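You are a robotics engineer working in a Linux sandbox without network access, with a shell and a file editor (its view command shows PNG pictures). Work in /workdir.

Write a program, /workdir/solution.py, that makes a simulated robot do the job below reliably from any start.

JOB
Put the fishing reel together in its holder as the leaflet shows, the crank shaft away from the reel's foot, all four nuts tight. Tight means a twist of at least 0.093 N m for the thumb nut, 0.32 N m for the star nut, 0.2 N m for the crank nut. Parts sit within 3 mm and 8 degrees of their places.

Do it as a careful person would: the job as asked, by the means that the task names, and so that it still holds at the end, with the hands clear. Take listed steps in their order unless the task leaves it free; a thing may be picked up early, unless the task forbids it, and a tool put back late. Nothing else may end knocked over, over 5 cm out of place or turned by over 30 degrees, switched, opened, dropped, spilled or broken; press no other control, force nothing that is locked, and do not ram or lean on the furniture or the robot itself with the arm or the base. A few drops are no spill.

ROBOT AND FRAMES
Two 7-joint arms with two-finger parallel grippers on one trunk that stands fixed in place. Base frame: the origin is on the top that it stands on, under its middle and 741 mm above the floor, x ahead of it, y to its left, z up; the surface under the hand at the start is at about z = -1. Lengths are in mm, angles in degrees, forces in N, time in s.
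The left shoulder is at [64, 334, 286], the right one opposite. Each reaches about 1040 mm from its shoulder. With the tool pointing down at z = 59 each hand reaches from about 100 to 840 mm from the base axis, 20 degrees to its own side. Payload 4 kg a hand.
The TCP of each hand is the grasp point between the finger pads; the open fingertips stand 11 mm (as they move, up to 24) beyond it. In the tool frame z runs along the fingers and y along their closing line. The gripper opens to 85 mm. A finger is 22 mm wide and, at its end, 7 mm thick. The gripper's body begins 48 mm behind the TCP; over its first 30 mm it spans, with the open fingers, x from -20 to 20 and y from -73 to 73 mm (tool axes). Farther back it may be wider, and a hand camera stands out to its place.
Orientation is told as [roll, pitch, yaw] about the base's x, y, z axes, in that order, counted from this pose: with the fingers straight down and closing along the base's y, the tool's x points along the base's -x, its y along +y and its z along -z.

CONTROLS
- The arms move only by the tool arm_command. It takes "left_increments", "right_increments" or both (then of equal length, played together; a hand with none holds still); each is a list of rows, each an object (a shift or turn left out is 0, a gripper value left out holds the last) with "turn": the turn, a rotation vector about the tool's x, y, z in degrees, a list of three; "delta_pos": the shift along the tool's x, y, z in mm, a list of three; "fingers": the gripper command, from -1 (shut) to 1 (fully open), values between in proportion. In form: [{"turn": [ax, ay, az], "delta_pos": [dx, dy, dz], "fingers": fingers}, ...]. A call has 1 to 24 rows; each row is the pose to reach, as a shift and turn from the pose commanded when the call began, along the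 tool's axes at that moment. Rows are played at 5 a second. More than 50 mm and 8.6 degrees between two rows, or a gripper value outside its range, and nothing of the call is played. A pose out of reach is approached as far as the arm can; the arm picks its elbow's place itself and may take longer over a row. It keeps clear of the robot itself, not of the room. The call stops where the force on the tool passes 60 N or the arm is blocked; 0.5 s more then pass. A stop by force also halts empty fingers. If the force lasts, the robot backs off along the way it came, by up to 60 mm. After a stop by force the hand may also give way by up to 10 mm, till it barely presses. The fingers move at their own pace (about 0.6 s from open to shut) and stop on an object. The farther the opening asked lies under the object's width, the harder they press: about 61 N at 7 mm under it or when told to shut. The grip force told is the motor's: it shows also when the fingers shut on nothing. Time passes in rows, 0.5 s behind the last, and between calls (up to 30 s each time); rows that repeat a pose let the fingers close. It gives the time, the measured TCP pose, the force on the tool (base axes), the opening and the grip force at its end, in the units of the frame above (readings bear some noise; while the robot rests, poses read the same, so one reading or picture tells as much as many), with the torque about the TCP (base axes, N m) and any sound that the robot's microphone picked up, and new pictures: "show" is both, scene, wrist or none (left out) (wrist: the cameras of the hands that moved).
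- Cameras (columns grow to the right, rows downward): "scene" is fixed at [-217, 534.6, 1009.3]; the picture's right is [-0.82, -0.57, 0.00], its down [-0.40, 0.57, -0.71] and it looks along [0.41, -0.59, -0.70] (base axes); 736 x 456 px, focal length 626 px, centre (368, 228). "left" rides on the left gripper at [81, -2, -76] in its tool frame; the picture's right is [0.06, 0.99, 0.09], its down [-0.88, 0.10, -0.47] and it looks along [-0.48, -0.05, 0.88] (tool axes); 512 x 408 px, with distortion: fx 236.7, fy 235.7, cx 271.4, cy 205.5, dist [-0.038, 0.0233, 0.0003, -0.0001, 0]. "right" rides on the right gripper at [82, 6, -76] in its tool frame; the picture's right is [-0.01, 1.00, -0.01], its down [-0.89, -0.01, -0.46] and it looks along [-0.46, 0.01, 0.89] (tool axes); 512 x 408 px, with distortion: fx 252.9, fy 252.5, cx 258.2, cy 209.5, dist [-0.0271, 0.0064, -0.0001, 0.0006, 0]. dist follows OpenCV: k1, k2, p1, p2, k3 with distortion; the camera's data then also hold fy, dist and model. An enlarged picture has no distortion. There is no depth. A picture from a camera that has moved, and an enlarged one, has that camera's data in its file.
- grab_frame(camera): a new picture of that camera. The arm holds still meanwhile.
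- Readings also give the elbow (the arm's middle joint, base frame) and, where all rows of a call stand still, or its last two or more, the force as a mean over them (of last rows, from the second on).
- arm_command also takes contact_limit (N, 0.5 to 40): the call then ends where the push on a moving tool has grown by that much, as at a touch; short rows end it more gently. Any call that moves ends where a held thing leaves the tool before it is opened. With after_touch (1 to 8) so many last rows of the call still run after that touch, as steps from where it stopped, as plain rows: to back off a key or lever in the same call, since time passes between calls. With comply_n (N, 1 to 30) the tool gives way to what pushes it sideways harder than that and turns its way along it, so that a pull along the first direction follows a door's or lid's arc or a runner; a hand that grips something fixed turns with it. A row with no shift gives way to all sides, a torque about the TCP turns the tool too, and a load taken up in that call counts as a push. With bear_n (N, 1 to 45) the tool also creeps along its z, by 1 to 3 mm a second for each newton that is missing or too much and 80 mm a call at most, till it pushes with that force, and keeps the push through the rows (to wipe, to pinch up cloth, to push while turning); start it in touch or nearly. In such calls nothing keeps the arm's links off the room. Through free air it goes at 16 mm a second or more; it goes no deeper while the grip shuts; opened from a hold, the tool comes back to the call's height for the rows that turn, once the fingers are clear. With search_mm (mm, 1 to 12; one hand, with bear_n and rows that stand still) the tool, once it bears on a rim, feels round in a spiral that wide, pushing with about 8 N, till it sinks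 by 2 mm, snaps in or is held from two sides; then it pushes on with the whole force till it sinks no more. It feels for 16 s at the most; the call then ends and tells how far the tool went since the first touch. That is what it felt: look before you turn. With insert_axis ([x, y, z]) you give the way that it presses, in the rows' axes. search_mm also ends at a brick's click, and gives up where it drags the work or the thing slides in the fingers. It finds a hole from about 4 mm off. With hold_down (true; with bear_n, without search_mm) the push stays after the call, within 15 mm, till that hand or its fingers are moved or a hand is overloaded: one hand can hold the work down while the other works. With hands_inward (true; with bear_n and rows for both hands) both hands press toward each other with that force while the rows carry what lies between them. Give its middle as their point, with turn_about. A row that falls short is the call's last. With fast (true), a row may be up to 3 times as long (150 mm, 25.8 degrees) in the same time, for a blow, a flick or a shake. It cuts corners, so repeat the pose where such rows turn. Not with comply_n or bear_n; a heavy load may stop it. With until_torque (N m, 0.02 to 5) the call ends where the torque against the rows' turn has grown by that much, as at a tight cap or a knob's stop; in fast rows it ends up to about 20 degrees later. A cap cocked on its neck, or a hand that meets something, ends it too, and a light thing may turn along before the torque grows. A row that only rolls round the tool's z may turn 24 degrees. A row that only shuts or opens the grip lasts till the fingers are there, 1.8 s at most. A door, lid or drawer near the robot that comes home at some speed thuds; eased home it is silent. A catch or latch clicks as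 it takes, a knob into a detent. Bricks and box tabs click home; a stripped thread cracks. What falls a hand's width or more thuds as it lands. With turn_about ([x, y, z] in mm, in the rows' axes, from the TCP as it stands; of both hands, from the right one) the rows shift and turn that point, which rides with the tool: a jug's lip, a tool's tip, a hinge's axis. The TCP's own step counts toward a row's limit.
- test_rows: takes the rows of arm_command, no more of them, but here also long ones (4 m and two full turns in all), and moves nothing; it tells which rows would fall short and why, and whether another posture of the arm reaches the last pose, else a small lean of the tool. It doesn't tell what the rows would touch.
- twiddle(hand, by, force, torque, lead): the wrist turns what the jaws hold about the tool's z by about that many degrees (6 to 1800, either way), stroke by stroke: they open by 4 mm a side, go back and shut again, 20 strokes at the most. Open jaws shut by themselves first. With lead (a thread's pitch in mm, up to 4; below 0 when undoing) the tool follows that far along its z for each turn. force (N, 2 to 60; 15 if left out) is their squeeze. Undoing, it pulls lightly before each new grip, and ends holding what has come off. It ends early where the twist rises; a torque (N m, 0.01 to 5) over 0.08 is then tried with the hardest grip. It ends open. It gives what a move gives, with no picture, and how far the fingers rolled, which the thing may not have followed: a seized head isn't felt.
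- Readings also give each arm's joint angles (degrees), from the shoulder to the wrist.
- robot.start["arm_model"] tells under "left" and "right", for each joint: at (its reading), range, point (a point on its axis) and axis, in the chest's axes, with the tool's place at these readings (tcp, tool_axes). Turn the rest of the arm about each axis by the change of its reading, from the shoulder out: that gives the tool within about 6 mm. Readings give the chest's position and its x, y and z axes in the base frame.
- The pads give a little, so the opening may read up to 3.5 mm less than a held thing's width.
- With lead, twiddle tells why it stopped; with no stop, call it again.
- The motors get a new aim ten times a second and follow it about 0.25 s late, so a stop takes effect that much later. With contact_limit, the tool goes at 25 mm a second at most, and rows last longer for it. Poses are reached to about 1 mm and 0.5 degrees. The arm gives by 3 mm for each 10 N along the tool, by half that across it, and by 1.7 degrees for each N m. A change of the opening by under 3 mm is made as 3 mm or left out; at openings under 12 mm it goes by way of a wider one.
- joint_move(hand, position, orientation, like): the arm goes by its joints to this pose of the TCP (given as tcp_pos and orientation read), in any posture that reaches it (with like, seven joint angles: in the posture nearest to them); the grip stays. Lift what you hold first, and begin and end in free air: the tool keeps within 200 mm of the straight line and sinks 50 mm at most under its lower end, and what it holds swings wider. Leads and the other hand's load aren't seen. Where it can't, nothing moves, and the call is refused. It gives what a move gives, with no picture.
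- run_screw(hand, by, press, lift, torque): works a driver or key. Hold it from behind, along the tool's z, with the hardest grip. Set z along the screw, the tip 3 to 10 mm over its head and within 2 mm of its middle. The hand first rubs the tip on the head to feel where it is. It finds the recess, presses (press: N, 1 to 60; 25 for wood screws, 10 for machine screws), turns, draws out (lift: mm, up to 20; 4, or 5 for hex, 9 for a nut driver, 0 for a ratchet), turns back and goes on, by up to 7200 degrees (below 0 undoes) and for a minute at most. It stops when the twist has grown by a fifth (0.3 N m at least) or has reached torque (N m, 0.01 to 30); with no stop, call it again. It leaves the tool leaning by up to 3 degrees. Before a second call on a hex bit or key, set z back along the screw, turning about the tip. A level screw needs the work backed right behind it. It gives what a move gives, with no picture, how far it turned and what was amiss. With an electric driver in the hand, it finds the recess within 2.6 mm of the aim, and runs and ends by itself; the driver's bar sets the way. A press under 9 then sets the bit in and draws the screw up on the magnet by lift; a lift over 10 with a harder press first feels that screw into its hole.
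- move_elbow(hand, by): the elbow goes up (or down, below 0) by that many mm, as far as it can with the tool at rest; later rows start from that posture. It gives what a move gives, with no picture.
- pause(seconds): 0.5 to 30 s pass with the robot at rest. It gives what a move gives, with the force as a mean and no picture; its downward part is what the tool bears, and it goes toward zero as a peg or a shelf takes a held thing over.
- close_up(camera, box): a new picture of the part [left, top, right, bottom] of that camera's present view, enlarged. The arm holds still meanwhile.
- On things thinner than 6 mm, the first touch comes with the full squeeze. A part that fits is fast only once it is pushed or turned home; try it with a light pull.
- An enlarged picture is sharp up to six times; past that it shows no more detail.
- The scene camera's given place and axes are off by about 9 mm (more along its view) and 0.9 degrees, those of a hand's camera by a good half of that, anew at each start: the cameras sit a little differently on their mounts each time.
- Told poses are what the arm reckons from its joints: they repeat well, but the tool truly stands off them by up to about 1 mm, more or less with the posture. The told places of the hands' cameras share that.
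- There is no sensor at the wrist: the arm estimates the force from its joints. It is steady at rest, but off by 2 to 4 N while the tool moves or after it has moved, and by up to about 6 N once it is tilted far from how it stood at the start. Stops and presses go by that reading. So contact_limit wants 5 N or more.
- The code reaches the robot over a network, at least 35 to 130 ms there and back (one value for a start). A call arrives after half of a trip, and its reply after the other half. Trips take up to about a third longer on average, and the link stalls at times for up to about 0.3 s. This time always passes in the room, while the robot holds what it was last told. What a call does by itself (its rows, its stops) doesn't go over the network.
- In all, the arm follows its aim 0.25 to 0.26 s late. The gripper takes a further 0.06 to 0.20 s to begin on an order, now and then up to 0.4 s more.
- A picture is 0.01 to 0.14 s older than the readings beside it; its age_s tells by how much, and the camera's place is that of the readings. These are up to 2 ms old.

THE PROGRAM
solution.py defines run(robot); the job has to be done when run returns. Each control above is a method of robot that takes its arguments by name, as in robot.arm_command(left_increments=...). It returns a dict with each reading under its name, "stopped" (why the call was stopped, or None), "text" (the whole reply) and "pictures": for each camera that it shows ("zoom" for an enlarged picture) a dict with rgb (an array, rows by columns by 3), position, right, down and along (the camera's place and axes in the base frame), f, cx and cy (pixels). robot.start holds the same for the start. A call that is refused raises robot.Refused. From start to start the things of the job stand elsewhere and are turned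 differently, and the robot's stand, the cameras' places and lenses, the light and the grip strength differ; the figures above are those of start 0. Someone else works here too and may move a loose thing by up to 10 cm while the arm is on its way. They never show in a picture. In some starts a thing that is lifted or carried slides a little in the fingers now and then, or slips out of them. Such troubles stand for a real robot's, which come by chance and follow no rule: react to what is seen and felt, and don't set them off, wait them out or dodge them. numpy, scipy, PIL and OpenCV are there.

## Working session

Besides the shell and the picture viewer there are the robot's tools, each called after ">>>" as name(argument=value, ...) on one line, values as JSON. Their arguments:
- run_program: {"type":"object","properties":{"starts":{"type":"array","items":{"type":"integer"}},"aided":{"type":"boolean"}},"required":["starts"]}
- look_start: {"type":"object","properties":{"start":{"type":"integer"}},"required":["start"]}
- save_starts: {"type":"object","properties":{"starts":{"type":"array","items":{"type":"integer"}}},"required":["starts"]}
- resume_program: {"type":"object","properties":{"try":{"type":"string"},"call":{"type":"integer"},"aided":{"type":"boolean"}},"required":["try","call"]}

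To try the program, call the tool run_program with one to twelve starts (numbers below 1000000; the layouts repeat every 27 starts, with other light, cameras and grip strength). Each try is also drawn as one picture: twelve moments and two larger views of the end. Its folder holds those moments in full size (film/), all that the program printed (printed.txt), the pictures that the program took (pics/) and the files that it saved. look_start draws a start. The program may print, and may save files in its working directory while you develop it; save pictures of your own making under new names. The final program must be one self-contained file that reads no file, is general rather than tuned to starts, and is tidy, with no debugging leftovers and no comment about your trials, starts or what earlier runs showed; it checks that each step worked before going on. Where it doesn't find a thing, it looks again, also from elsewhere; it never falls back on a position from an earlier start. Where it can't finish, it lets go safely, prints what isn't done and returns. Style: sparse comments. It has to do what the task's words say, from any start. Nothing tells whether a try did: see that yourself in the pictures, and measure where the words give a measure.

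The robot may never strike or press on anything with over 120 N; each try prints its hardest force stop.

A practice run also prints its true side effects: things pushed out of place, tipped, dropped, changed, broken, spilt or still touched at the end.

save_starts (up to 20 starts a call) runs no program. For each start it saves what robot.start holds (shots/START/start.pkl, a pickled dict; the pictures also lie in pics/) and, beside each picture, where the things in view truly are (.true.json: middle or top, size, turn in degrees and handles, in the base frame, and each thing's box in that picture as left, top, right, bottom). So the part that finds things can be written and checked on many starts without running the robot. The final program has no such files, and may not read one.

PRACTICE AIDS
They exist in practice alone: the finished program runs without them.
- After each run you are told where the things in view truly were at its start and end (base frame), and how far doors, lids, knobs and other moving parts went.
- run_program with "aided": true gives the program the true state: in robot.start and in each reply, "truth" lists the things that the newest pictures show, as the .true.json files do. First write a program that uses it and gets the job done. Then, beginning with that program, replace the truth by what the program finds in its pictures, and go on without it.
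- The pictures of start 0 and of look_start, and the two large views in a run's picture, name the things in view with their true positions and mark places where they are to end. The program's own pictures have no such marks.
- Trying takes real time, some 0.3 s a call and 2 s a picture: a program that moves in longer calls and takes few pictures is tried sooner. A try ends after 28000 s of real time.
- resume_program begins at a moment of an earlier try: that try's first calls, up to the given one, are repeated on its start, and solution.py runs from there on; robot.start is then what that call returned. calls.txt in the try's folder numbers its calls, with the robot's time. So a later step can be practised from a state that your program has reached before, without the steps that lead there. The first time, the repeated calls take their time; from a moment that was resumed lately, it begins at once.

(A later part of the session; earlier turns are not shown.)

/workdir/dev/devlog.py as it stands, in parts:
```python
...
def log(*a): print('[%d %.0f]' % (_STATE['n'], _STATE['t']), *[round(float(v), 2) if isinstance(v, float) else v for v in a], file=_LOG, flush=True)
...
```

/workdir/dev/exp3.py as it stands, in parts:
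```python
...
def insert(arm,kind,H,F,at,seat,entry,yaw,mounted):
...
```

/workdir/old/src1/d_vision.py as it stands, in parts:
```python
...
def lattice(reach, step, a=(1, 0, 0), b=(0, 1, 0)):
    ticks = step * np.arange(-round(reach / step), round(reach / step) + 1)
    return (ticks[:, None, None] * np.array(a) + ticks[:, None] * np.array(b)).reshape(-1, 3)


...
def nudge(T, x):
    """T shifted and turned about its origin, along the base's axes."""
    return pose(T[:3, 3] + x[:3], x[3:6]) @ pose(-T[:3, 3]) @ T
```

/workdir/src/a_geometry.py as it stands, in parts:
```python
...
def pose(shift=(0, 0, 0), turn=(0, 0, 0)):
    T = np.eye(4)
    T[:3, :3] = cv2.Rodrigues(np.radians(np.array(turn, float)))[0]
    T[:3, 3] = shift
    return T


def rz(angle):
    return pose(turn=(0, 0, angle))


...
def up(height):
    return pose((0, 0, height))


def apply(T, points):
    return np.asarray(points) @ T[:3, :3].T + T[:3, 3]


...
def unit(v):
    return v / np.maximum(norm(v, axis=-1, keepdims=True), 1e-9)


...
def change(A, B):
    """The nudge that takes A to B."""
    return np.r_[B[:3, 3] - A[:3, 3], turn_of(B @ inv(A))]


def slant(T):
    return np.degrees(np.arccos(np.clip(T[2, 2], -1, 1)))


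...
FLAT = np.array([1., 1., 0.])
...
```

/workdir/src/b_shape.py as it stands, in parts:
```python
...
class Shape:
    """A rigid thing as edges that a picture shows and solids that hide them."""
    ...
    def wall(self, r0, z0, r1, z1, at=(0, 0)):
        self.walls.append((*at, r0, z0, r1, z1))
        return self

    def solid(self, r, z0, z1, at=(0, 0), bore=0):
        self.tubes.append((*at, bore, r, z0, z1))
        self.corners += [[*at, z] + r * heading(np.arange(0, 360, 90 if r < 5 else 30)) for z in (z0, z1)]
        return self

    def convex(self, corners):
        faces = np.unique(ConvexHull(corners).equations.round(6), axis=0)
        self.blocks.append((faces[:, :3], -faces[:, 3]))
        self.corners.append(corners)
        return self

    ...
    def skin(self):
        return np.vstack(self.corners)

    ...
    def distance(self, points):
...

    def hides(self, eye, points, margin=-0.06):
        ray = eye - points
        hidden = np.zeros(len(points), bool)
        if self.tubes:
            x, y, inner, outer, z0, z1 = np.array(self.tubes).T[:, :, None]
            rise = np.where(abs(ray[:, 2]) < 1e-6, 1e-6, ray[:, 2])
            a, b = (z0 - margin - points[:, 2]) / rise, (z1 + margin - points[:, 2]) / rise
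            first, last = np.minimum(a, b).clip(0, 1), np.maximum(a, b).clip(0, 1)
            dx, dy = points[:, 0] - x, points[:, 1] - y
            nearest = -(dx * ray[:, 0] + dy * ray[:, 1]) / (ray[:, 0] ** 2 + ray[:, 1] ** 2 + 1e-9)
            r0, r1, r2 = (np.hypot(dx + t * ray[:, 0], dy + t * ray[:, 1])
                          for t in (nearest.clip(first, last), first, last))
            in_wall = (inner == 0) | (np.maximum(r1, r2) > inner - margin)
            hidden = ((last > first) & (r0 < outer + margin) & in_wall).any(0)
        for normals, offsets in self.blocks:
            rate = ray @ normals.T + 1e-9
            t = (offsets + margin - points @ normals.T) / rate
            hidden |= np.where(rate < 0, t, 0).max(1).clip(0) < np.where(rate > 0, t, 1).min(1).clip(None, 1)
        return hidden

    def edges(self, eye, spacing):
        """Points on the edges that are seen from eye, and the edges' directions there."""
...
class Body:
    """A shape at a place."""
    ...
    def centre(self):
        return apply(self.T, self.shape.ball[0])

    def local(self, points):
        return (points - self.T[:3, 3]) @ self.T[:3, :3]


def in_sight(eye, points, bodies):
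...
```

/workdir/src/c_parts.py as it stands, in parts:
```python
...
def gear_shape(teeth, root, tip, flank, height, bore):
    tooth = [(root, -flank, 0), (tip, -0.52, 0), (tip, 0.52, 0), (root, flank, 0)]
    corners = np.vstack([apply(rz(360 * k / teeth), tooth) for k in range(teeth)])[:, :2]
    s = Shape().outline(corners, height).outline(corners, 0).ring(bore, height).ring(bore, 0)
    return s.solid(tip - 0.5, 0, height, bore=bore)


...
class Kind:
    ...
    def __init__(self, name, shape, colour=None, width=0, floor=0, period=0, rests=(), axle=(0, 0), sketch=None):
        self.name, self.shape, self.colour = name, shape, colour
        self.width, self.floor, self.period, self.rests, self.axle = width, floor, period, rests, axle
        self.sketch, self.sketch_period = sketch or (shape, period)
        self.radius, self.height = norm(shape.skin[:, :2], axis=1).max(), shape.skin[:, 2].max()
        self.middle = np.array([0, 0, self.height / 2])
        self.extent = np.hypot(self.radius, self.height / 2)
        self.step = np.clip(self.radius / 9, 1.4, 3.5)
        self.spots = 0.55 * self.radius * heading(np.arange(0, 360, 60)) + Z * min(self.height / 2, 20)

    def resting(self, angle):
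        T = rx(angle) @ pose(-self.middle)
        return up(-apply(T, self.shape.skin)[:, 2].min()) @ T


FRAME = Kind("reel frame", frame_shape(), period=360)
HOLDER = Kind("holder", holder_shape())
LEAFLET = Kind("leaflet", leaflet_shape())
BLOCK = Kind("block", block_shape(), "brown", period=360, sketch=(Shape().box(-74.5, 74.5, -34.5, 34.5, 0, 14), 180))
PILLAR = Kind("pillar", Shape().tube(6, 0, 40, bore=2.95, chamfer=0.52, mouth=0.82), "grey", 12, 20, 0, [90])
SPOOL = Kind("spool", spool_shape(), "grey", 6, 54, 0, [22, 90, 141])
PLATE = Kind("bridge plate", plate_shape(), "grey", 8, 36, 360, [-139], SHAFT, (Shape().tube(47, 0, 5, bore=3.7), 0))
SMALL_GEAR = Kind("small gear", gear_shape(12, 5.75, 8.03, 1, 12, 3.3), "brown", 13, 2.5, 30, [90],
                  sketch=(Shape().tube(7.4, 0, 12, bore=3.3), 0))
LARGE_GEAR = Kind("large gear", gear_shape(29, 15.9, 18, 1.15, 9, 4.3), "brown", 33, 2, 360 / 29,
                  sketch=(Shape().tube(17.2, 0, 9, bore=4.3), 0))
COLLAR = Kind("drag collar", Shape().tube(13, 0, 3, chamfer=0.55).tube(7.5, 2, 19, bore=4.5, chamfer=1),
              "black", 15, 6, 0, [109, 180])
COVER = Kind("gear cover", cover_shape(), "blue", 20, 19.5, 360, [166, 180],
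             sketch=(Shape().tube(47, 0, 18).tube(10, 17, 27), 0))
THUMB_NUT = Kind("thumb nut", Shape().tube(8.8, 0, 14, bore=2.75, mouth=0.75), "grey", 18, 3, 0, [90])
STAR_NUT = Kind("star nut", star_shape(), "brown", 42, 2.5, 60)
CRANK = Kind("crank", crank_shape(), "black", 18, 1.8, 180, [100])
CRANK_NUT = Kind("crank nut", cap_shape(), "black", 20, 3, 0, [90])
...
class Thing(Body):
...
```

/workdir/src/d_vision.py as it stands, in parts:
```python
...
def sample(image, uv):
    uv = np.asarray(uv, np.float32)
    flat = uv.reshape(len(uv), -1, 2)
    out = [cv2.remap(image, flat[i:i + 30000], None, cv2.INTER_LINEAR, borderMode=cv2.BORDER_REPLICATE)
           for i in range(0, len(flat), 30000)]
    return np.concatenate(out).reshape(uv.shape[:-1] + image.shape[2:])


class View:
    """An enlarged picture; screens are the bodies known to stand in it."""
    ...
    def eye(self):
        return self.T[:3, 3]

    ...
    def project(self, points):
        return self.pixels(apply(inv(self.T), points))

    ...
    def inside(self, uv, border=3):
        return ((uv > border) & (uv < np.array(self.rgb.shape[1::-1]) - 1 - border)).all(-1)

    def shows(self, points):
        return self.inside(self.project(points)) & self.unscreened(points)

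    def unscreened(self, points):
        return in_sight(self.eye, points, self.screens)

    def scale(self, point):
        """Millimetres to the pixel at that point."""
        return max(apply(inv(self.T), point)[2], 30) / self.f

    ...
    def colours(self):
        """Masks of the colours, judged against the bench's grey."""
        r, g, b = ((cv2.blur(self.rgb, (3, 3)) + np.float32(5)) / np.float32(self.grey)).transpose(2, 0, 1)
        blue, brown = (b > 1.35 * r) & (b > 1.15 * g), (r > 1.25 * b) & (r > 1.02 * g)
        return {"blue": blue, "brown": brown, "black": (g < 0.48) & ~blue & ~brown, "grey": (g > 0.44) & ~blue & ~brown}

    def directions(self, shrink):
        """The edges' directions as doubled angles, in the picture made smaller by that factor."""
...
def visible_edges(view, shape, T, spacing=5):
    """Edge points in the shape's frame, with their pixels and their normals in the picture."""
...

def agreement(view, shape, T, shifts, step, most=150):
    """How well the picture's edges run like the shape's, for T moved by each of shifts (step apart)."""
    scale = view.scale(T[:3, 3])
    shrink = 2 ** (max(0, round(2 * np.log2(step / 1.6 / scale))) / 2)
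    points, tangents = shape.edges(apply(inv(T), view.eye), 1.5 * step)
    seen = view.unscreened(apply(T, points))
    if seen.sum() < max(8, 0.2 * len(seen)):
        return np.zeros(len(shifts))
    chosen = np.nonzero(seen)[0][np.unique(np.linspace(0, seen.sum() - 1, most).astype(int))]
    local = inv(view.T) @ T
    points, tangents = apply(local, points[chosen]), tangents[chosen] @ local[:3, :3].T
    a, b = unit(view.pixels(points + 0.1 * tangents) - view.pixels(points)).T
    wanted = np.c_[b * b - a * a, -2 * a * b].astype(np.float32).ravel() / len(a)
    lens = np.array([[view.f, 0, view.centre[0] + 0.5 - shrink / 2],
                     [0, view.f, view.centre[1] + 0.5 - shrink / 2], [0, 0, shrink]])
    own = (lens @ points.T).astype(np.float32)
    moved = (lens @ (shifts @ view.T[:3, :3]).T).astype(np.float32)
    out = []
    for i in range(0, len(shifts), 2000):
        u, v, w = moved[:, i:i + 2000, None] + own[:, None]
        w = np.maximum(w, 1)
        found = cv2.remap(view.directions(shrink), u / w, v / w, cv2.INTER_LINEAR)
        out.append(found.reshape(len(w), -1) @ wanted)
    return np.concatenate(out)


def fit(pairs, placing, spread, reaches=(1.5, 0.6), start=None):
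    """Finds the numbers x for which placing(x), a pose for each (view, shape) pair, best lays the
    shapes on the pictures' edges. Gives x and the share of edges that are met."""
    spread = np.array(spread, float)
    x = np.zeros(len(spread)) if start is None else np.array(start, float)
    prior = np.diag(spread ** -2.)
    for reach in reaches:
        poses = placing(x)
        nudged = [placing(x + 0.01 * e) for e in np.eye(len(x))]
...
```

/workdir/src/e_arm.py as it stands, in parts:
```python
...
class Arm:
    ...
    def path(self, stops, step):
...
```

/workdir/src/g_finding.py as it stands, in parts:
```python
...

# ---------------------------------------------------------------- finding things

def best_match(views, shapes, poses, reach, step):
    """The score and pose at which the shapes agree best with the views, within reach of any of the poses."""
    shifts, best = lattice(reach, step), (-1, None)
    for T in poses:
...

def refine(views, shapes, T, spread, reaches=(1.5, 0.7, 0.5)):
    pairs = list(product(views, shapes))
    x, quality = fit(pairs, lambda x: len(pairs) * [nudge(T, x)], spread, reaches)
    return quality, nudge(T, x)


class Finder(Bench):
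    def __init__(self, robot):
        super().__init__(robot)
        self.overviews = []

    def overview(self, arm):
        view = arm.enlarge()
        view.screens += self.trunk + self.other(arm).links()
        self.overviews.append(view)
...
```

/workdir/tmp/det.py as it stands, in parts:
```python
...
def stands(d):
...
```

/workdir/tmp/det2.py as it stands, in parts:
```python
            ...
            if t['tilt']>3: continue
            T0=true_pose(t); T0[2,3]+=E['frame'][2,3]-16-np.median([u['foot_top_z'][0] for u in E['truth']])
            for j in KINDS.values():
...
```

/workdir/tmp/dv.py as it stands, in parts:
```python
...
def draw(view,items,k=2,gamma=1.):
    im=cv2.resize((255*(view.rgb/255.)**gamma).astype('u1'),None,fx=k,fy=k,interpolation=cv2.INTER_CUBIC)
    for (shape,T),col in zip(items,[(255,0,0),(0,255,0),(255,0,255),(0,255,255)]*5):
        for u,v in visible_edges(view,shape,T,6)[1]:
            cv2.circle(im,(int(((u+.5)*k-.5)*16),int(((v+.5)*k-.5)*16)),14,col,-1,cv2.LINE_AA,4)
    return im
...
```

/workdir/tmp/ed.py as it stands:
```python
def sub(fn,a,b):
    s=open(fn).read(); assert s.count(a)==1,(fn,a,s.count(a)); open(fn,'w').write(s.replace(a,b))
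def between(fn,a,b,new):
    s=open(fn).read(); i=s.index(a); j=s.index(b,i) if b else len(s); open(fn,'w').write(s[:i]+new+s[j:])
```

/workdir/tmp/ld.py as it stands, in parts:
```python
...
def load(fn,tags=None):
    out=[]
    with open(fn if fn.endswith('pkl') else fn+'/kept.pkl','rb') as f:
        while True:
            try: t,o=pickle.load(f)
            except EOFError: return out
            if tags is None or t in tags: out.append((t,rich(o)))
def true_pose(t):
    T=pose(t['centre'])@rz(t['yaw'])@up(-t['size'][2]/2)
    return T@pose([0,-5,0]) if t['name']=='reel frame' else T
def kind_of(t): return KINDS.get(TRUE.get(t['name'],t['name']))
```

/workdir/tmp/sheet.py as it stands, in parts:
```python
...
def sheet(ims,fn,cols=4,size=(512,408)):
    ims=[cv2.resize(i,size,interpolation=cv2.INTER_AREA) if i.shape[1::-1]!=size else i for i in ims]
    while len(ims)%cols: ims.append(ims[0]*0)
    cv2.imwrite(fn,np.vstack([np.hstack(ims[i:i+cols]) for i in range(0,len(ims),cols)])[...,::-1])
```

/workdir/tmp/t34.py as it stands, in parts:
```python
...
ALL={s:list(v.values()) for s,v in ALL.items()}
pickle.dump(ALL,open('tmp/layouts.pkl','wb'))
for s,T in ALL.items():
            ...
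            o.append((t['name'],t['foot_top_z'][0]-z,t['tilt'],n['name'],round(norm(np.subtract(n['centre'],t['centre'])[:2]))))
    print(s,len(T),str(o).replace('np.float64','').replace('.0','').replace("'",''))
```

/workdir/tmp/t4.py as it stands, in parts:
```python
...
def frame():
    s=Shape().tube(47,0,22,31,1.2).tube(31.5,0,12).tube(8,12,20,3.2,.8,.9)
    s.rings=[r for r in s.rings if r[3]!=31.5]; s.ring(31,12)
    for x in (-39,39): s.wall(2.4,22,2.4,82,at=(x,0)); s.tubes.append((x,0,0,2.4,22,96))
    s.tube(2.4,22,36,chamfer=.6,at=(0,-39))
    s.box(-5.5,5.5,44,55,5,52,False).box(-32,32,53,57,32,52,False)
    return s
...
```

```bash
cd /workdir; python3 - <<'EOF'
import sys; sys.path.insert(0,'tmp')
from ed import *
sub('src/c_parts.py','''np.clip(self.radius / 9, 1.4, 3.5)
        self.spots = 0.55 * self.radius * heading''','''np.clip(self.radius / 9, 2.6 if sketch else 1.4, 3.5)
        self.spots = min(0.55 * self.radius, 28) * heading''')
sub('src/b_shape.py','''    def hides(self''','''    def top(self, points):
        """The height of the highest broad face over or under each point."""
        heights = [np.full(len(points), -np.inf)]
        for x, y, inner, outer, _, z in self.tubes:
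            r = np.hypot(points[:, 0] - x, points[:, 1] - y)
            heights.append(np.where((outer > 15) & (r >= inner) & (r < outer), z, -np.inf))
        for normals, offsets in self.blocks:
            level = abs(normals[:, 2]) < 0.5
            within = (points @ normals[level].T < offsets[level]).all(1)
            heights.append(np.where(within, offsets[normals[:, 2].argmax()], -np.inf))
        return np.max(heights, axis=0)

    def hides(self''')
between('src/g_finding.py','def refine(','class Finder','''def refine(views, shapes, T, spread, reaches, about=(0, 0, 0)):
    def moved(x):
        return nudge(T @ pose(about), x) @ inv(pose(about))

    pairs = list(product(views, shapes))
    return moved(fit(pairs, lambda x: len(pairs) * [moved(x)], spread, reaches)[0])


def likeness(view, shape, T):
    return best_match([view], [shape], [T], 0, max(0.8, 1.6 * view.scale(T[:3, 3])))[0]


def spun(kind, T, period, step):
    """T turned about the vertical through the part's middle, in turns that move its rim by step."""
    period = 360 if 10 < slant(T) < 170 else period
    count = max(1, round(np.radians(period) * kind.extent / step))
    middle = pose(apply(T, kind.middle))
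    return [middle @ rz(period * k / count) @ inv(middle) @ T for k in range(count)]


def tinted(view, kind, T, shifts):
    uv = view.project(apply(T, kind.spots) + shifts[:, None])
    return sample(view.colours[kind.colour].view(np.uint8), uv).mean(1) > 0.45


def locate(views, kind, T, reach, rise=1):
    """The part as the views show it, sought within reach of T and about rise above or below."""
    step = max(kind.step / 3.5, 2 * views[-1].scale(T[:3, 3]), kind.extent / 40)
    poses = [up(z) @ P for P in spun(kind, T, kind.sketch_period, 2 * kind.step) for z in lattice(2 * rise, 7, Z, 0 * Z)[:, 2][::1 + 2 * round(2 * rise / 7)]]
    _, T = best_match(views[-1:], [kind.sketch], poses, reach, kind.step)
    if kind.sketch is not kind.shape:
        count = round(np.radians(kind.period) * kind.radius / step)
        _, T = best_match(views, [kind.shape], [T @ rz(kind.period * k / count) for k in range(count)], 3, step)
    T = refine(views, [kind.shape], T, (3, 3, rise, 0.3, 0.3, 5), (1.5 * kind.step, 1.5 * step, 0.7), kind.middle)
    return Thing(kind, T, likeness(views[-1], kind.shape, T))


def suspects(view, kind, rest, cell, ground):
    """The best score and pose for such a part within a cell of the bench."""
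    shifts = lattice(CELL / 2, kind.step)
    shifts[:, 2] = ground(cell + shifts) - cell[2]
    T = pose(cell) @ kind.resting(rest)
    shifts, best = shifts[view.shows(apply(T, kind.middle) + 2 * Z + shifts)], (0, None)
    for P in spun(kind, T, kind.sketch_period, 2.5 * kind.step) if len(shifts) else ():
        likely = shifts[tinted(view, kind, P, shifts)]
        if len(likely):
            scores = agreement(view, kind.sketch, P, likely, kind.step, 60, screened=False)
            if scores.max() > best[0]:
                best = scores.max(), pose(likely[scores.argmax()]) @ P
    return best


def busy(view, cell):
    uv = view.project(cell + 10 * Z + lattice(0.7 * CELL, 1.5))
    return np.percentile(norm(sample(view.directions(2), uv / 2), axis=1), 99) > 0.55


def overlap(a, b):
    inner = [np.vstack([t.middle, t.middle + 0.7 * (apply(t.T, t.shape.skin) - t.middle)]) for t in (a, b)]
    return min(t.shape.distance(t.local(points)).min() for t, points in zip((b, a), inner)) < -1


''')
sub('src/g_finding.py','# ---------------------------------------------------------------- finding things\n','# ---------------------------------------------------------------- finding things\n\nCELL = 50\n\n')
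sub('src/g_finding.py','''poses = [up(z) @ P for P in spun(kind, T, kind.sketch_period, 2 * kind.step) for z in lattice(2 * rise, 7, Z, 0 * Z)[:, 2][::1 + 2 * round(2 * rise / 7)]]
''','''toward = unit(views[-1].eye - T[:3, 3])
    poses = [pose(d * toward) @ P for P in spun(kind, T, kind.sketch_period, 2 * kind.step)
             for d in ((-8, 0, 8, 16) if rise > 2 else (0,))]
''')
sub('src/d_vision.py','step, most=150):','step, most=150, screened=True):')
sub('src/d_vision.py','''    seen = view.unscreened(apply(T, points))
''','''    seen = in_sight(view.eye, apply(T, points), view.screens if screened else [])
''')
sub('src/d_vision.py','''.ravel() / len(a)''','''.ravel() / len(a) * min(1, 0.4 + float(seen.mean()))''')
sub('src/d_vision.py','''        return self.inside(self.project(points)) & self.unscreened(points)

    def unscreened(self, points):
        return in_sight(self.eye, points, self.screens)
''','''        return self.inside(self.project(points)) & in_sight(self.eye, points, self.screens)
''')
open('src/g_finding.py','a').write('''
    def ground(self, points):
        """The height at which a part would rest at each point."""
        heights = [np.full(len(points), self.table)]
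        for body in self.bodies():
            flat = isinstance(body, Thing) and body.kind in (HOLDER, BLOCK, FRAME, PLATE, COVER) and slant(body.T) < 5
            if flat and norm(points - body.centre, axis=1).min() < 170:
                heights.append(body.T[2, 3] + body.shape.top(body.local(points)))
        return np.max(heights, axis=0)

    def note(self, thing):
        """Keeps a sighting, unless the same spot or all parts of its kind are better accounted for."""
        def worth(t):
            return t.score + min(t.kind.extent, 50) / 400

        rivals = [t for t in self.loose if overlap(t, thing)]
        if thing.score > 0.3 and all(worth(t) < worth(thing) for t in rivals):
            self.loose = [t for t in self.loose if t not in rivals] + [thing]
            spare = self.known(thing.kind)[self.wanted.count(thing.kind):]
            self.loose = [t for t in self.loose if t not in spare]

    def known(self, kind):
        return sorted((t for t in self.loose if t.kind is kind), key=lambda t: -t.score)

    def missing(self, kind):
        return self.wanted.count(kind) - sum(t.score > 0.45 for t in self.known(kind))

    def scan(self, arm, wide, tiles, cells, kinds):
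        def sharpest(cell):
            return min(tiles, key=lambda tile: abs(tile.project(cell + 10 * Z) / tile.rgb.shape[1::-1] - 0.5).max())

        cells = [cell for cell in cells if busy(sharpest(cell), cell)]
        for kind, rest in [(k, 0) for k in kinds] + [(k, rest) for k in kinds for rest in k.rests]:
            if self.missing(kind) > 0:
                for view in [wide] + tiles:
                    view.screens[1:] = self.bodies() + self.other(arm).links()
                found = [suspects(wide if kind.radius > 25 else sharpest(cell), kind, rest, cell, self.ground)
                         for cell in cells]
                for score, T in sorted(found, key=lambda f: -f[0])[:3 + 2 * self.missing(kind)]:
                    if score > 0.24 and self.missing(kind) > 0 and not any(overlap(t, Thing(kind, T)) for t in self.known(kind)):
                        thing = locate([self.look(arm, apply(T, kind.middle), kind.extent + 8)], kind, T, 6)
                        log('    suspect', kind.name, rest, score, thing.score, thing.middle)  #LOG
                        self.note(thing)
''')
EOF
cat > tmp/det3.py <<'EOF'
from ld import *
from det import stands
import g_finding as G, glob, time
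from g_finding import *
LOG=[]
G.log=lambda *a: LOG.append(a)
class Other:
    def links(s): return s.l
class F(Finder):
    def __init__(s,E,V):
        s.frame=E['frame']; s.table=s.frame[2,3]-16; s.loose=[]; s.sc=[b for b in V[1].screens[1:-4]]; s.n=0
        s.wanted=[BLOCK,PLATE,COVER,CRANK,SPOOL,STAR_NUT,LARGE_GEAR,COLLAR,PILLAR,PILLAR,PILLAR,THUMB_NUT,THUMB_NUT,CRANK_NUT,SMALL_GEAR]
    def bodies(s): return s.sc+s.loose
    def other(s,a): return s.o
    def look(s,arm,p,r):
        s.n+=1
        def sc(v):
            uv=v.project(p); m=min(*uv,*(np.array(v.rgb.shape[1::-1])-uv))*v.scale(p); return (min(m/(r-12),1),v.f)
        v=max(s.all,key=sc); v.screens[1:]=s.bodies()+s.o.l; return v
for d in sorted(glob.glob('runs/01[78]_*'))[int(sys.argv[1])::2]:
    if '119' in d: continue
    f=None; t0=time.time(); hist=[]
    for E,o,V,c in stands(d):
        f=f or F(E,V); f.o=Other(); f.o.l=V[1].screens[-4:]; f.all=V+[v for _,v in o['close']]; V[0].screens=list(V[0].screens)
        f.scan(None,V[0],V[1:],c,list(dict.fromkeys(f.wanted))); hist.append(sum(f.missing(k) for k in set(f.wanted)))
    out=[]
    for t in f.loose:
        e=min([norm(t.middle-u['centre']) for u in E['truth'] if kind_of(u) is t.kind],default=99)
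        if e>5.5 or t.score<.45 or slant(t.T)>5: out.append((t.kind.name,round(t.score,2),round(e),round(slant(t.T))))
    print(d[-3:],hist,len(f.loose),'looks',f.n,'%.0fs'%(time.time()-t0),out,flush=True)
EOF
python3 tmp/det3.py 0 & python3 tmp/det3.py 1; wait
```

```text
115 [2, 0, 0, 0, 0] 15 looks 33 16s [('small gear', 0.7, 380, 90)]
112 [2, 1, 1, 1] 15 looks 52 23s [('large gear', 0.43, 2, 0), ('pillar', 0.59, 1, 90), ('small gear', 0.56, 240, 90)]
109 [0, 0, 0, 0, 0] 15 looks 23 17s [('spool', 0.6, 2, 21)]
127 [3, 2, 1, 1, 1, 1] 15 looks 77 45s [('thumb nut', 0.48, 472, 90), ('pillar', 0.34, 380, 90)]
123 [3, 1, 1, 1, 1] 15 looks 82 47s [('pillar', 0.41, 14, 0), ('thumb nut', 0.48, 412, 90)]
129 [7, 2, 0, 0, 0] 15 looks 85 33s [('small gear', 0.48, 265, 90)]
113 [3, 3, 3, 2, 2] 15 looks 90 47s [('pillar', 0.42, 1, 90), ('crank nut', 0.54, 117, 90), ('small gear', 0.5, 207, 90), ('thumb nut', 0.45, 288, 90)]
132 [3, 1, 1, 1] 15 looks 42 15s [('large gear', 0.42, 1, 0)]
122 [3, 1, 0, 0, 0] 15 looks 72 29s [('block', 0.46, 235, 0), ('thumb nut', 0.63, 6, 0), ('thumb nut', 0.48, 379, 90), ('small gear', 0.72, 138, 90), ('drag collar', 0.52, 7, 0), ('crank nut', 0.58, 6, 0), ('pillar', 0.54, 6, 0)]
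124 [4, 2, 2, 2] 15 looks 97 60s [('block', 0.35, 3, 0), ('spool', 0.38, 12, 0)]
131 [2, 1, 1, 0, 0] 15 looks 62 28s [('pillar', 0.59, 0, 90), ('thumb nut', 0.48, 428, 90)]
```

```bash
cd /workdir; python3 - <<'EOF'
import sys; sys.path.insert(0,'tmp')
from ed import *
between('src/g_finding.py','def likeness(','def spun(','')
sub('src/d_vision.py','''def fit(pairs''','''def likeness(view, shape, T):
    """How well the shape's edges show in the picture, from 0 to about 0.7; they must do so in all directions."""
    shrink = shrinking(view, T, 0.8)
    points, uv, normal = visible_edges(view, shape, T, 3 * shrink)
    share = len(points) / max(len(shape.edges(apply(inv(T), view.eye), 3 * shrink * view.scale(T[:3, 3]))[0]), 1)
    if len(points) < 12:
        return 0.
    a, b = normal.T
    met = (sample(view.directions(shrink), (uv + 0.5) / shrink - 0.5) * np.c_[a * a - b * b, 2 * a * b]).sum(1)
    rates = np.linalg.eigvals(np.linalg.solve(normal.T @ normal + np.eye(2), normal.T @ (normal * met[:, None]))).real
    return float(np.sqrt(rates.clip(0).prod())) * min(1, 0.5 + share)


def fit(pairs''')
sub('src/d_vision.py','''    scale = view.scale(T[:3, 3])
    shrink = 2 ** (max(0, round(2 * np.log2(step / 1.6 / scale))) / 2)
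''','''    shrink = shrinking(view, T, step)
''')
sub('src/d_vision.py','''def agreement(''','''def shrinking(view, T, step):
    return 2 ** (max(0, round(2 * np.log2(step / 1.6 / view.scale(T[:3, 3])))) / 2)


def agreement(''')
sub('src/c_parts.py','''    return s.solid(tip - 0.5, 0, height, bore=bore)''','''    return s.wall(tip - 0.3, 0, tip - 0.3, height).solid(tip - 0.5, 0, height, bore=bore)''')
between('src/g_finding.py','    def scan(',None,'''    def examine(self, arm, kind, T, reach):
        """A close look for the part within reach of T, also higher or lower than expected."""
        views = [self.look(arm, apply(T, kind.middle), kind.extent + reach + 2)]
        thing = locate(views, kind, T, reach)
        if 0.15 < thing.score < 0.5:
            raised = locate(views, kind, T, reach, 6)
            return raised if raised.score > thing.score + 0.08 else thing
        return thing

    def scan(self, arm, wide, tiles, cells, sought):
        def sharpest(cell):
            return min(tiles, key=lambda tile: abs(tile.project(cell + 10 * Z) / tile.rgb.shape[1::-1] - 0.5).max())

        cells = [cell for cell in cells if busy(sharpest(cell), cell)]
        for kind, rest in sought:
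            if self.missing(kind) > 0:
                for view in [wide] + tiles:
                    view.screens[1:] = self.bodies() + self.other(arm).links()
                found = [suspects(wide if kind.radius > 25 else sharpest(cell), kind, rest, cell, self.ground)
                         for cell in cells]
                for score, T in sorted(found, key=lambda f: -f[0])[:3 + 2 * self.missing(kind)]:
                    if score > 0.24 and self.missing(kind) > 0 and not any(overlap(t, Thing(kind, T)) for t in self.known(kind)):
                        thing = self.examine(arm, kind, T, 6)
                        log('    suspect', kind.name, rest, score, thing.score, thing.middle)  #LOG
                        self.note(thing)
''')
sub('tmp/det3.py',"c,list(dict.fromkeys(f.wanted)))","c,[(k,0) for k in dict.fromkeys(f.wanted)]+[(k,r) for k in dict.fromkeys(f.wanted) for r in k.rests])")
sub('tmp/det3.py',"    print(d[-3:]","    SC=[(a[1],a[2],a[4],min([norm((a[5]-u['centre'])[:2]) for u in E['truth'] if kind_of(u) is KINDS[a[1]]],default=99)<12) for a in LOG]; LOG.clear(); print('   low true',[(a[0],round(a[2],2)) for a in SC if a[3] and a[2]<.42],'high false',[(a[0],a[1],round(a[2],2)) for a in SC if not a[3] and a[2]>.3])\n    print(d[-3:]")
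EOF
python3 tmp/det3.py 0 > tmp/o0 & python3 tmp/det3.py 1; wait; cat tmp/o0
```

```text
   low true [('small gear', 0.4)] high false [('gear cover', 166, 0.34), ('gear cover', 166, 0.42), ('gear cover', 166, 0.4), ('small gear', 90, 0.45)]
115 [3, 2, 2, 1, 1] 15 looks 55 23s [('gear cover', 0.42, 24, 166), ('small gear', 0.45, 389, 90)]
   low true [('spool', 0.21)] high false [('crank nut', 0, 0.48)]
109 [0, 0, 0, 0, 0] 15 looks 23 13s [('spool', 0.61, 2, 21)]
   low true [('pillar', 0.4), ('thumb nut', 0.28), ('thumb nut', 0.39)] high false [('thumb nut', 0, 0.37), ('pillar', 90, 0.37), ('pillar', 90, 0.35), ('thumb nut', 90, 0.41), ('thumb nut', 0, 0.45), ('pillar', 90, 0.33), ('pillar', 90, 0.35), ('pillar', 0, 0.48), ('thumb nut', 0, 0.31), ('thumb nut', 90, 0.42)]
123 [3, 2, 2, 2, 2] 15 looks 104 56s [('pillar', 0.4, 14, 0), ('thumb nut', 0.41, 412, 90)]
   low true [] high false [('pillar', 0, 0.32), ('thumb nut', 0, 0.47), ('crank nut', 0, 0.46), ('pillar', 90, 0.36), ('pillar', 90, 0.53), ('pillar', 90, 0.44), ('crank nut', 90, 0.37), ('thumb nut', 0, 0.43), ('pillar', 90, 0.31), ('pillar', 90, 0.31), ('thumb nut', 90, 0.34), ('small gear', 90, 0.38), ('pillar', 90, 0.31), ('pillar', 90, 0.4), ('thumb nut', 0, 0.43), ('thumb nut', 0, 0.3)]
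129 [8, 4, 3, 3, 2] 15 looks 161 61s [('thumb nut', 0.45, 0, 0), ('small gear', 0.42, 1, 0)]
   low true [('large gear', 0.39)] high false [('pillar', 0, 0.32), ('pillar', 0, 0.32), ('crank nut', 0, 0.33), ('pillar', 90, 0.45), ('pillar', 90, 0.45), ('pillar', 90, 0.33), ('pillar', 90, 0.49)]
132 [3, 1, 1, 1] 15 looks 42 17s [('large gear', 0.39, 0, 0)]
   low true [] high false [('thumb nut', 0, 0.31)]
112 [2, 0, 0, 0] 15 looks 41 24s [('pillar', 0.58, 1, 90)]
   low true [('thumb nut', 0.42)] high false [('pillar', 0, 0.33), ('thumb nut', 90, 0.3), ('thumb nut', 90, 0.31), ('thumb nut', 0, 0.4), ('thumb nut', 0, 0.44), ('pillar', 90, 0.39)]
127 [3, 3, 2, 2, 2, 2] 15 looks 107 56s [('pillar', 0.33, 148, 0), ('thumb nut', 0.42, 1, 0)]
   low true [('thumb nut', 0.39), ('crank nut', 0.34)] high false [('thumb nut', 0, 0.42), ('crank nut', 0, 0.4), ('crank nut', 0, 0.33), ('thumb nut', 0, 0.37), ('pillar', 90, 0.31), ('pillar', 90, 0.34), ('crank nut', 90, 0.33), ('crank nut', 90, 0.35), ('thumb nut', 0, 0.4), ('crank nut', 0, 0.36), ('thumb nut', 90, 0.34), ('thumb nut', 90, 0.34), ('crank nut', 0, 0.35), ('crank nut', 90, 0.41)]
113 [3, 3, 3, 2, 2] 15 looks 98 48s [('thumb nut', 0.39, 1, 0), ('crank nut', 0.34, 2, 0), ('pillar', 0.63, 1, 90)]
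   low true [('pillar', 0.16), ('thumb nut', 0.4), ('pillar', 0.11), ('small gear', 0.4)] high false [('drag collar', 0, 0.38), ('pillar', 0, 0.31), ('thumb nut', 0, 0.35), ('crank nut', 0, 0.53), ('drag collar', 109, 0.33), ('drag collar', 180, 0.44), ('drag collar', 180, 0.44), ('small gear', 90, 0.4), ('pillar', 90, 0.45), ('thumb nut', 0, 0.46)]
122 [5, 4, 3, 3, 3] 15 looks 146 42s [('block', 0.51, 9, 0), ('large gear', 0.43, 4, 0), ('thumb nut', 0.62, 6, 0), ('thumb nut', 0.4, 4, 0), ('crank nut', 0.53, 20, 0), ('drag collar', 0.51, 7, 0), ('pillar', 0.54, 6, 0), ('small gear', 0.4, 7, 0)]
   low true [('block', 0.17), ('block', 0.35)] high false [('block', 0, 0.33), ('crank nut', 0, 0.34), ('crank nut', 0, 0.31), ('bridge plate', -139, 0.37), ('crank nut', 0, 0.31), ('crank nut', 0, 0.32), ('crank nut', 90, 0.31), ('crank nut', 90, 0.33), ('block', 0, 0.35), ('crank nut', 0, 0.33), ('crank nut', 0, 0.37), ('crank nut', 0, 0.33), ('crank nut', 0, 0.3), ('crank nut', 90, 0.31)]
124 [4, 2, 2, 1] 15 looks 70 34s [('crank nut', 0.45, 2, 0)]
   low true [('pillar', 0.35), ('thumb nut', 0.39)] high false [('spool', 0, 0.32), ('pillar', 0, 0.39), ('thumb nut', 0, 0.47), ('thumb nut', 0, 0.47), ('crank nut', 0, 0.32), ('crank nut', 0, 0.42), ('crank nut', 0, 0.39), ('crank nut', 0, 0.38), ('crank nut', 90, 0.37), ('thumb nut', 0, 0.39), ('crank nut', 0, 0.35), ('thumb nut', 90, 0.41), ('crank nut', 90, 0.32), ('crank nut', 0, 0.34), ('crank nut', 0, 0.32)]
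131 [2, 2, 1, 0, 0] 15 looks 66 29s [('pillar', 0.58, 0, 90)]
```

```bash
cd /workdir; python3 - <<'EOF'
import sys; sys.path.insert(0,'tmp')
from ed import *
sub('tmp/det3.py',"s.o.l; return v","""s.o.l; s.v=v; return v
    def examine(s,arm,kind,T,reach):
        t=Finder.examine(s,arm,kind,T,reach); v=s.v
        ok=min([norm((t.middle-u['centre'])[:2]) for u in E['truth'] if kind_of(u) is kind],default=99)<12
        if (ok and t.score<.45) or (not ok and t.score>.39 and slant(t.T)<(95 if kind is PILLAR else 10)):
            im=draw(v,[(kind.shape,t.T)],2); n=int(2*(2*kind.extent+30)/v.scale(t.middle))
            im=cv2.resize(cv2.getRectSubPix(im,(n,n),tuple(2*v.project(t.middle))),(150,150),interpolation=cv2.INTER_AREA)
            cv2.putText(im,'%s %s %.2f'%(d[-3:],kind.name[:7],t.score),(1,12),0,.42,(0,255,0) if ok else (255,255,0),1); IM.append(im)
        return t
IM=[]""")
open('tmp/det3.py','a').write("pickle.dump(IM,open('tmp/im%s.pkl'%sys.argv[1],'wb'))\n")
sub('tmp/det3.py',"print('   low true'","0 and print('   low true'")
sub('tmp/det3.py',"[(k,r) for k in dict.fromkeys(f.wanted) for r in k.rests]","[(PILLAR,90),(SPOOL,22)]")
EOF
cat > tmp/det3.sh <<'EOF'
python3 tmp/det3.py 0 > tmp/o0 & python3 tmp/det3.py 1; wait; cat tmp/o0
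python3 -c "
import sys;sys.path.insert(0,'tmp')
from ld import *
I=pickle.load(open('tmp/im0.pkl','rb'))+pickle.load(open('tmp/im1.pkl','rb')); print(len(I)); sheet(I[:50],'tmp/s.png',10,(150,150))"
EOF
bash tmp/det3.sh >/dev/null
```

```text
(no output)
```

View /workdir/tmp/s.png

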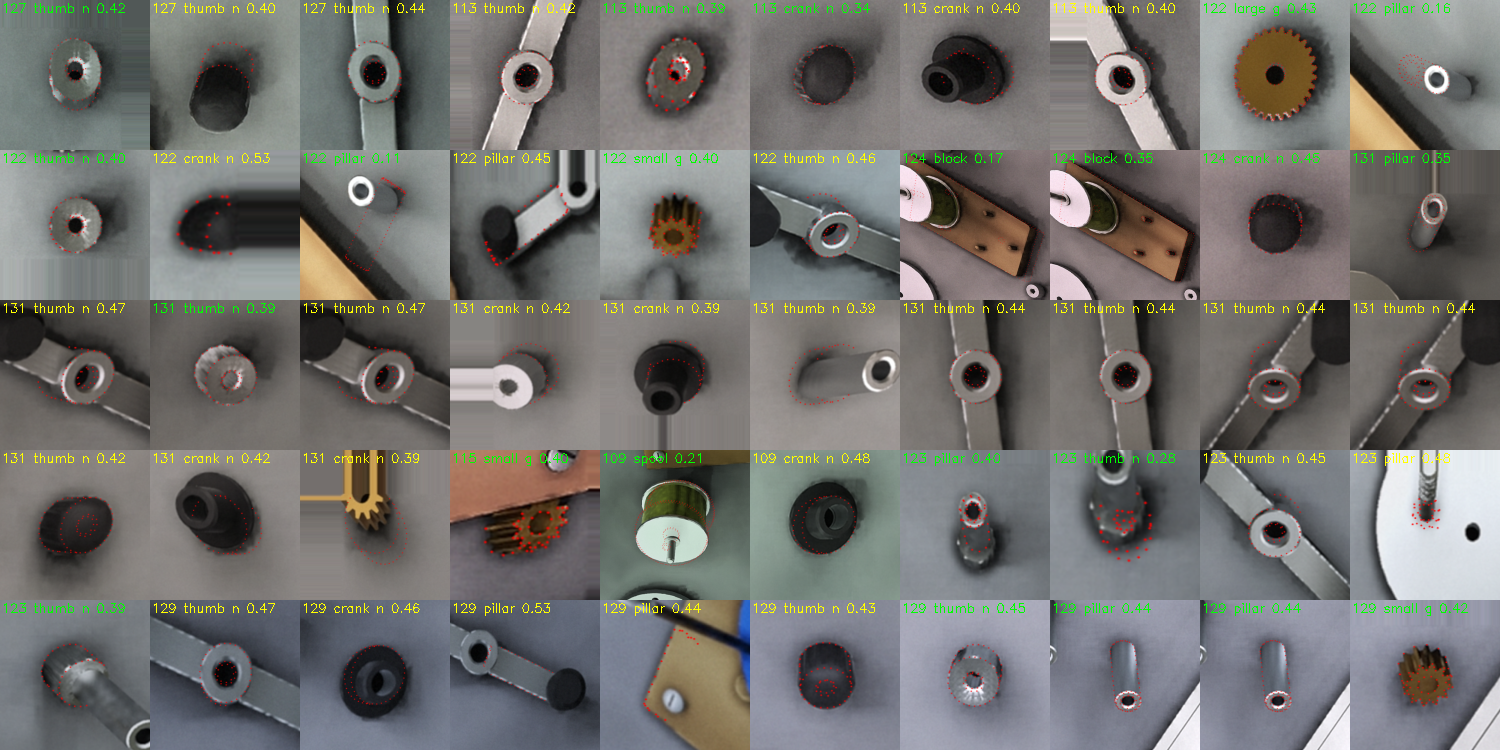

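```bash
cd /workdir; python3 - <<'EOF'
import sys; sys.path.insert(0,'tmp')
from ed import *
sub('src/g_finding.py','''    return Thing(kind, T, likeness(views[-1], kind.shape, T))''','''    coloured = tinted(views[-1], kind, T, np.zeros((1, 3)))[0]
    return Thing(kind, T, likeness(views[-1], kind.shape, T) * (1 if coloured else 0.7))''')
sub('src/d_vision.py','shrinking(view, T, 0.8)','shrinking(view, T, 0.55)')
sub('src/g_finding.py','t.score > 0.45 for t in','t.score > SURE for t in')
sub('src/g_finding.py','thing.score > 0.3 and all','thing.score > LIKELY and all')
sub('src/g_finding.py','CELL = 50\n','CELL = 50\nLIKELY, SURE = 0.27, 0.42\n')
between('src/g_finding.py','                for score, T in sorted(found',None,'''                looks = 3 + 2 * self.missing(kind)
                for _, T in sorted((f for f in found if f[0] > 0.22), key=lambda f: -f[0]):
                    if looks and self.missing(kind) > 0 and not any(t.score > SURE and overlap(t, Thing(kind, T)) for t in self.loose):
                        looks -= 1
                        thing = self.examine(arm, kind, T, 7)
                        log('    suspect', kind.name, rest, _, thing.score, thing.middle)  #LOG
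                        self.note(thing)

    def find_cartons(self):
        """The cartons beside the leaflet, as the space that looks brown from all sides."""
        size = 12
        grid = np.mgrid[-800:800:size, -260:200:size, 6:350:size]
        local = grid.reshape(3, -1).T
        points = apply(self.leaflet.T, local)
        seen, brown, rays = np.zeros(len(points)), np.zeros(len(points)), np.zeros(points.shape)
        for view in self.overviews:
            live = np.nonzero(seen - brown < 4)[0]
            live = live[view.shows(points[live]) & in_sight(view.eye, points[live], [self.leaflet])]
            mask = cv2.morphologyEx(view.colours["brown"].view(np.uint8), cv2.MORPH_CLOSE, np.ones((9, 9)))
            seen[live] += 1
            brown[live] += sample(ndimage.binary_fill_holes(mask).view(np.uint8), view.project(points))[live]
            rays[live] += unit(points[live] - view.eye)
        filled = (brown > 0.8 * seen) & (seen - brown < 4) & (norm(rays, axis=1) < 0.993 * seen)
        labels, count = ndimage.label(ndimage.binary_opening(filled.reshape(grid.shape[1:]), np.ones((3, 3, 3))))
        lumps = [points[labels.ravel() == i + 1] for i in range(count)]
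        lumps = [np.vstack([p + 6 * Z, p * FLAT]) for p in lumps if len(p) > 300 and p[:, 2].min() < 60]
        self.cartons = [Body(Shape().convex(p[ConvexHull(p).vertices]), np.eye(4)) for p in lumps]
''')
EOF
bash tmp/det3.sh
cat > tmp/cart.py <<'EOF'
from ld import *
import g_finding as G, glob, time
from g_finding import *
ALL=pickle.load(open('tmp/layouts.pkl','rb'))
ims=[]
for d in sorted(glob.glob('runs/01[78]_*')):
    if '119' in d: continue
    E=load(d,['end'])[0][1]; f=Finder.__new__(Finder); f.overviews=E['overviews']; t0=time.time()
    L=E['leaflet'].copy(); L[2,3]=E['frame'][2,3]-16
    L=refine(f.overviews,[LEAFLET.shape],L,(10,10,.1,.01,.01,3),(12,8,5)); f.leaflet=Thing(LEAFLET,L)
    P=apply(E['frame'],lattice(400,40)-16*Z); q=apply(inv(L),P); P=P[(q[:,1]<-110)&(q[:,1]>-600)]
    for w in f.overviews:
        s=w.shows(P)
        w.grey=np.median(sample(w.smooth,w.project(P[s])),0) if s.sum()>5 else 140
    f.find_cartons(); tr=ALL[int(d[-3:])%27]
    print(d[-3:],len(f.overviews),'%.1fs'%(time.time()-t0),[change(true_pose(t),L)[[0,1,5]].round() for t in tr if t['name']=='leaflet'],[(c.centre[:2].round(),c.shape.skin[:,2].max().round(),round(ConvexHull(c.shape.skin).volume/1e6,1)) for c in f.cartons],[(t['centre'][:2],t['foot_top_z'][1]) for t in tr if 'carton' in t['name']])
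    v=View(dict(__import__('json').load(open(d+'/pics/000_scene.json')),rgb=cv2.imread(d+'/pics/000_scene.png')[...,::-1].copy()))
    for c in f.cartons:
        S=c.shape.skin
        cv2.polylines(v.rgb,[cv2.convexHull(v.project(S).astype('i4'))],True,(255,0,0),2); cv2.polylines(v.rgb,[cv2.convexHull(v.project(S*FLAT).astype('i4'))],True,(0,0,255),1)
    ims.append(v.rgb)
sheet(ims,'tmp/s.png',4,(400,248))
EOF
python3 tmp/cart.py 2>&1 | sed 's/np.float64//g; s/array//g; s/  */ /g'
```

```text
115 [3, 1, 1, 1, 1] 15 looks 33 11s [('small gear', 0.4, 2, 0)]
109 [0, 0, 0, 0, 0] 15 looks 22 15s [('spool', 0.61, 2, 21)]
123 [3, 2, 2, 2, 2] 14 looks 74 39s [('pillar', 0.4, 14, 0)]
129 [8, 4, 1, 1, 1] 15 looks 76 31s [('thumb nut', 0.39, 0, 0)]
132 [2, 0, 0, 0] 15 looks 28 17s [('crank nut', 0.44, 2, 0)]
112 [3, 1, 1, 1] 15 looks 42 19s [('crank nut', 0.39, 2, 0), ('pillar', 0.61, 1, 90)]
127 [2, 2, 1, 1, 1, 1] 15 looks 67 43s [('pillar', 0.29, 148, 0), ('thumb nut', 0.42, 1, 0), ('crank nut', 0.44, 0, 0)]
113 [3, 3, 2, 1, 1] 15 looks 49 27s [('pillar', 0.63, 1, 90), ('crank nut', 0.34, 1, 0)]
122 [5, 3, 1, 1, 0] 15 looks 63 25s [('block', 0.51, 9, 0), ('thumb nut', 0.57, 6, 0), ('drag collar', 0.45, 7, 0), ('crank nut', 0.49, 6, 0), ('pillar', 0.55, 6, 0), ('small gear', 0.46, 7, 0)]
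124 [4, 2, 2, 2] 15 looks 53 31s [('crank nut', 0.4, 2, 0), ('block', 0.35, 262, 0)]
131 [2, 2, 1, 0, 0] 15 looks 35 18s [('pillar', 0.58, 0, 90), ('crank nut', 0.59, 10, 0)]
35
112 22 6.2s [([ 3., 1., -0.])] [(([671., 171.]), (231.0), 10.5)] [([610.0, -702.0], 291.0), ([609.0, -702.0], 291.0)]
115 23 6.5s [([ 1., 0., -0.])] [(([595., 206.]), (171.0), 6.4), (([ 575., -781.]), (195.0), 3.0)] [([526.0, -764.0], 291.0)]
127 24 6.6s [([ 2., -1., -0.])] [(([1012., 252.]), (131.0), 2.2), (([830., 134.]), (191.0), 3.8), (([ 222., -431.]), (191.0), 5.4)] [([206.0, -456.0], 158.0)]
109 23 6.4s [([-1., 0., 0.])] [(([249., 420.]), (167.0), 3.1), (([ 833., -182.]), (155.0), 1.9)] [([235.0, 450.0], 167.0), ([851.0, -178.0], 297.0)]
113 23 6.0s [([ 2., -1., -0.])] [(([616., 214.]), (235.0), 10.3), (([ 707., -694.]), (307.0), 5.1)] [([639.0, -693.0], 294.0)]
122 23 6.7s [([-1., 0., 0.])] [(([836., 155.]), (163.0), 5.1), (([803., 278.]), (211.0), 1.3), (([ 160., -518.]), (163.0), 5.6)] [([138.0, -519.0], 71.0), ([815.0, 175.0], 91.0)]
123 23 6.2s [([2., 0., 0.])] [(([594., 151.]), (215.0), 9.7), (([ 607., -787.]), (227.0), 9.2)] [([614.0, -793.0], 78.0), ([586.0, 149.0], 98.0)]
124 22 6.3s [([ 3., -0., -0.])] [(([583., 199.]), (303.0), 12.6), (([ 643., -726.]), (159.0), 3.9)] [([609.0, 201.0], 91.0)]
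129 23 6.1s [([ 2., -1., 0.])] [(([701., 586.]), (240.0), 9.5), (([ 621., -342.]), (252.0), 10.2)] [([689.0, 581.0], 100.0)]
131 23 6.6s [([1., 1., 0.])] [(([765., 190.]), (256.0), 6.4), (([906., 70.]), (100.0), 0.7), (([ 222., -497.]), (160.0), 6.6)] []
132 22 6.1s [([1., 1., 0.])] [(([625., 577.]), (235.0), 4.4), (([ 601., -319.]), (271.0), 10.9)] [([655.0, 583.0], 165.0)]
```

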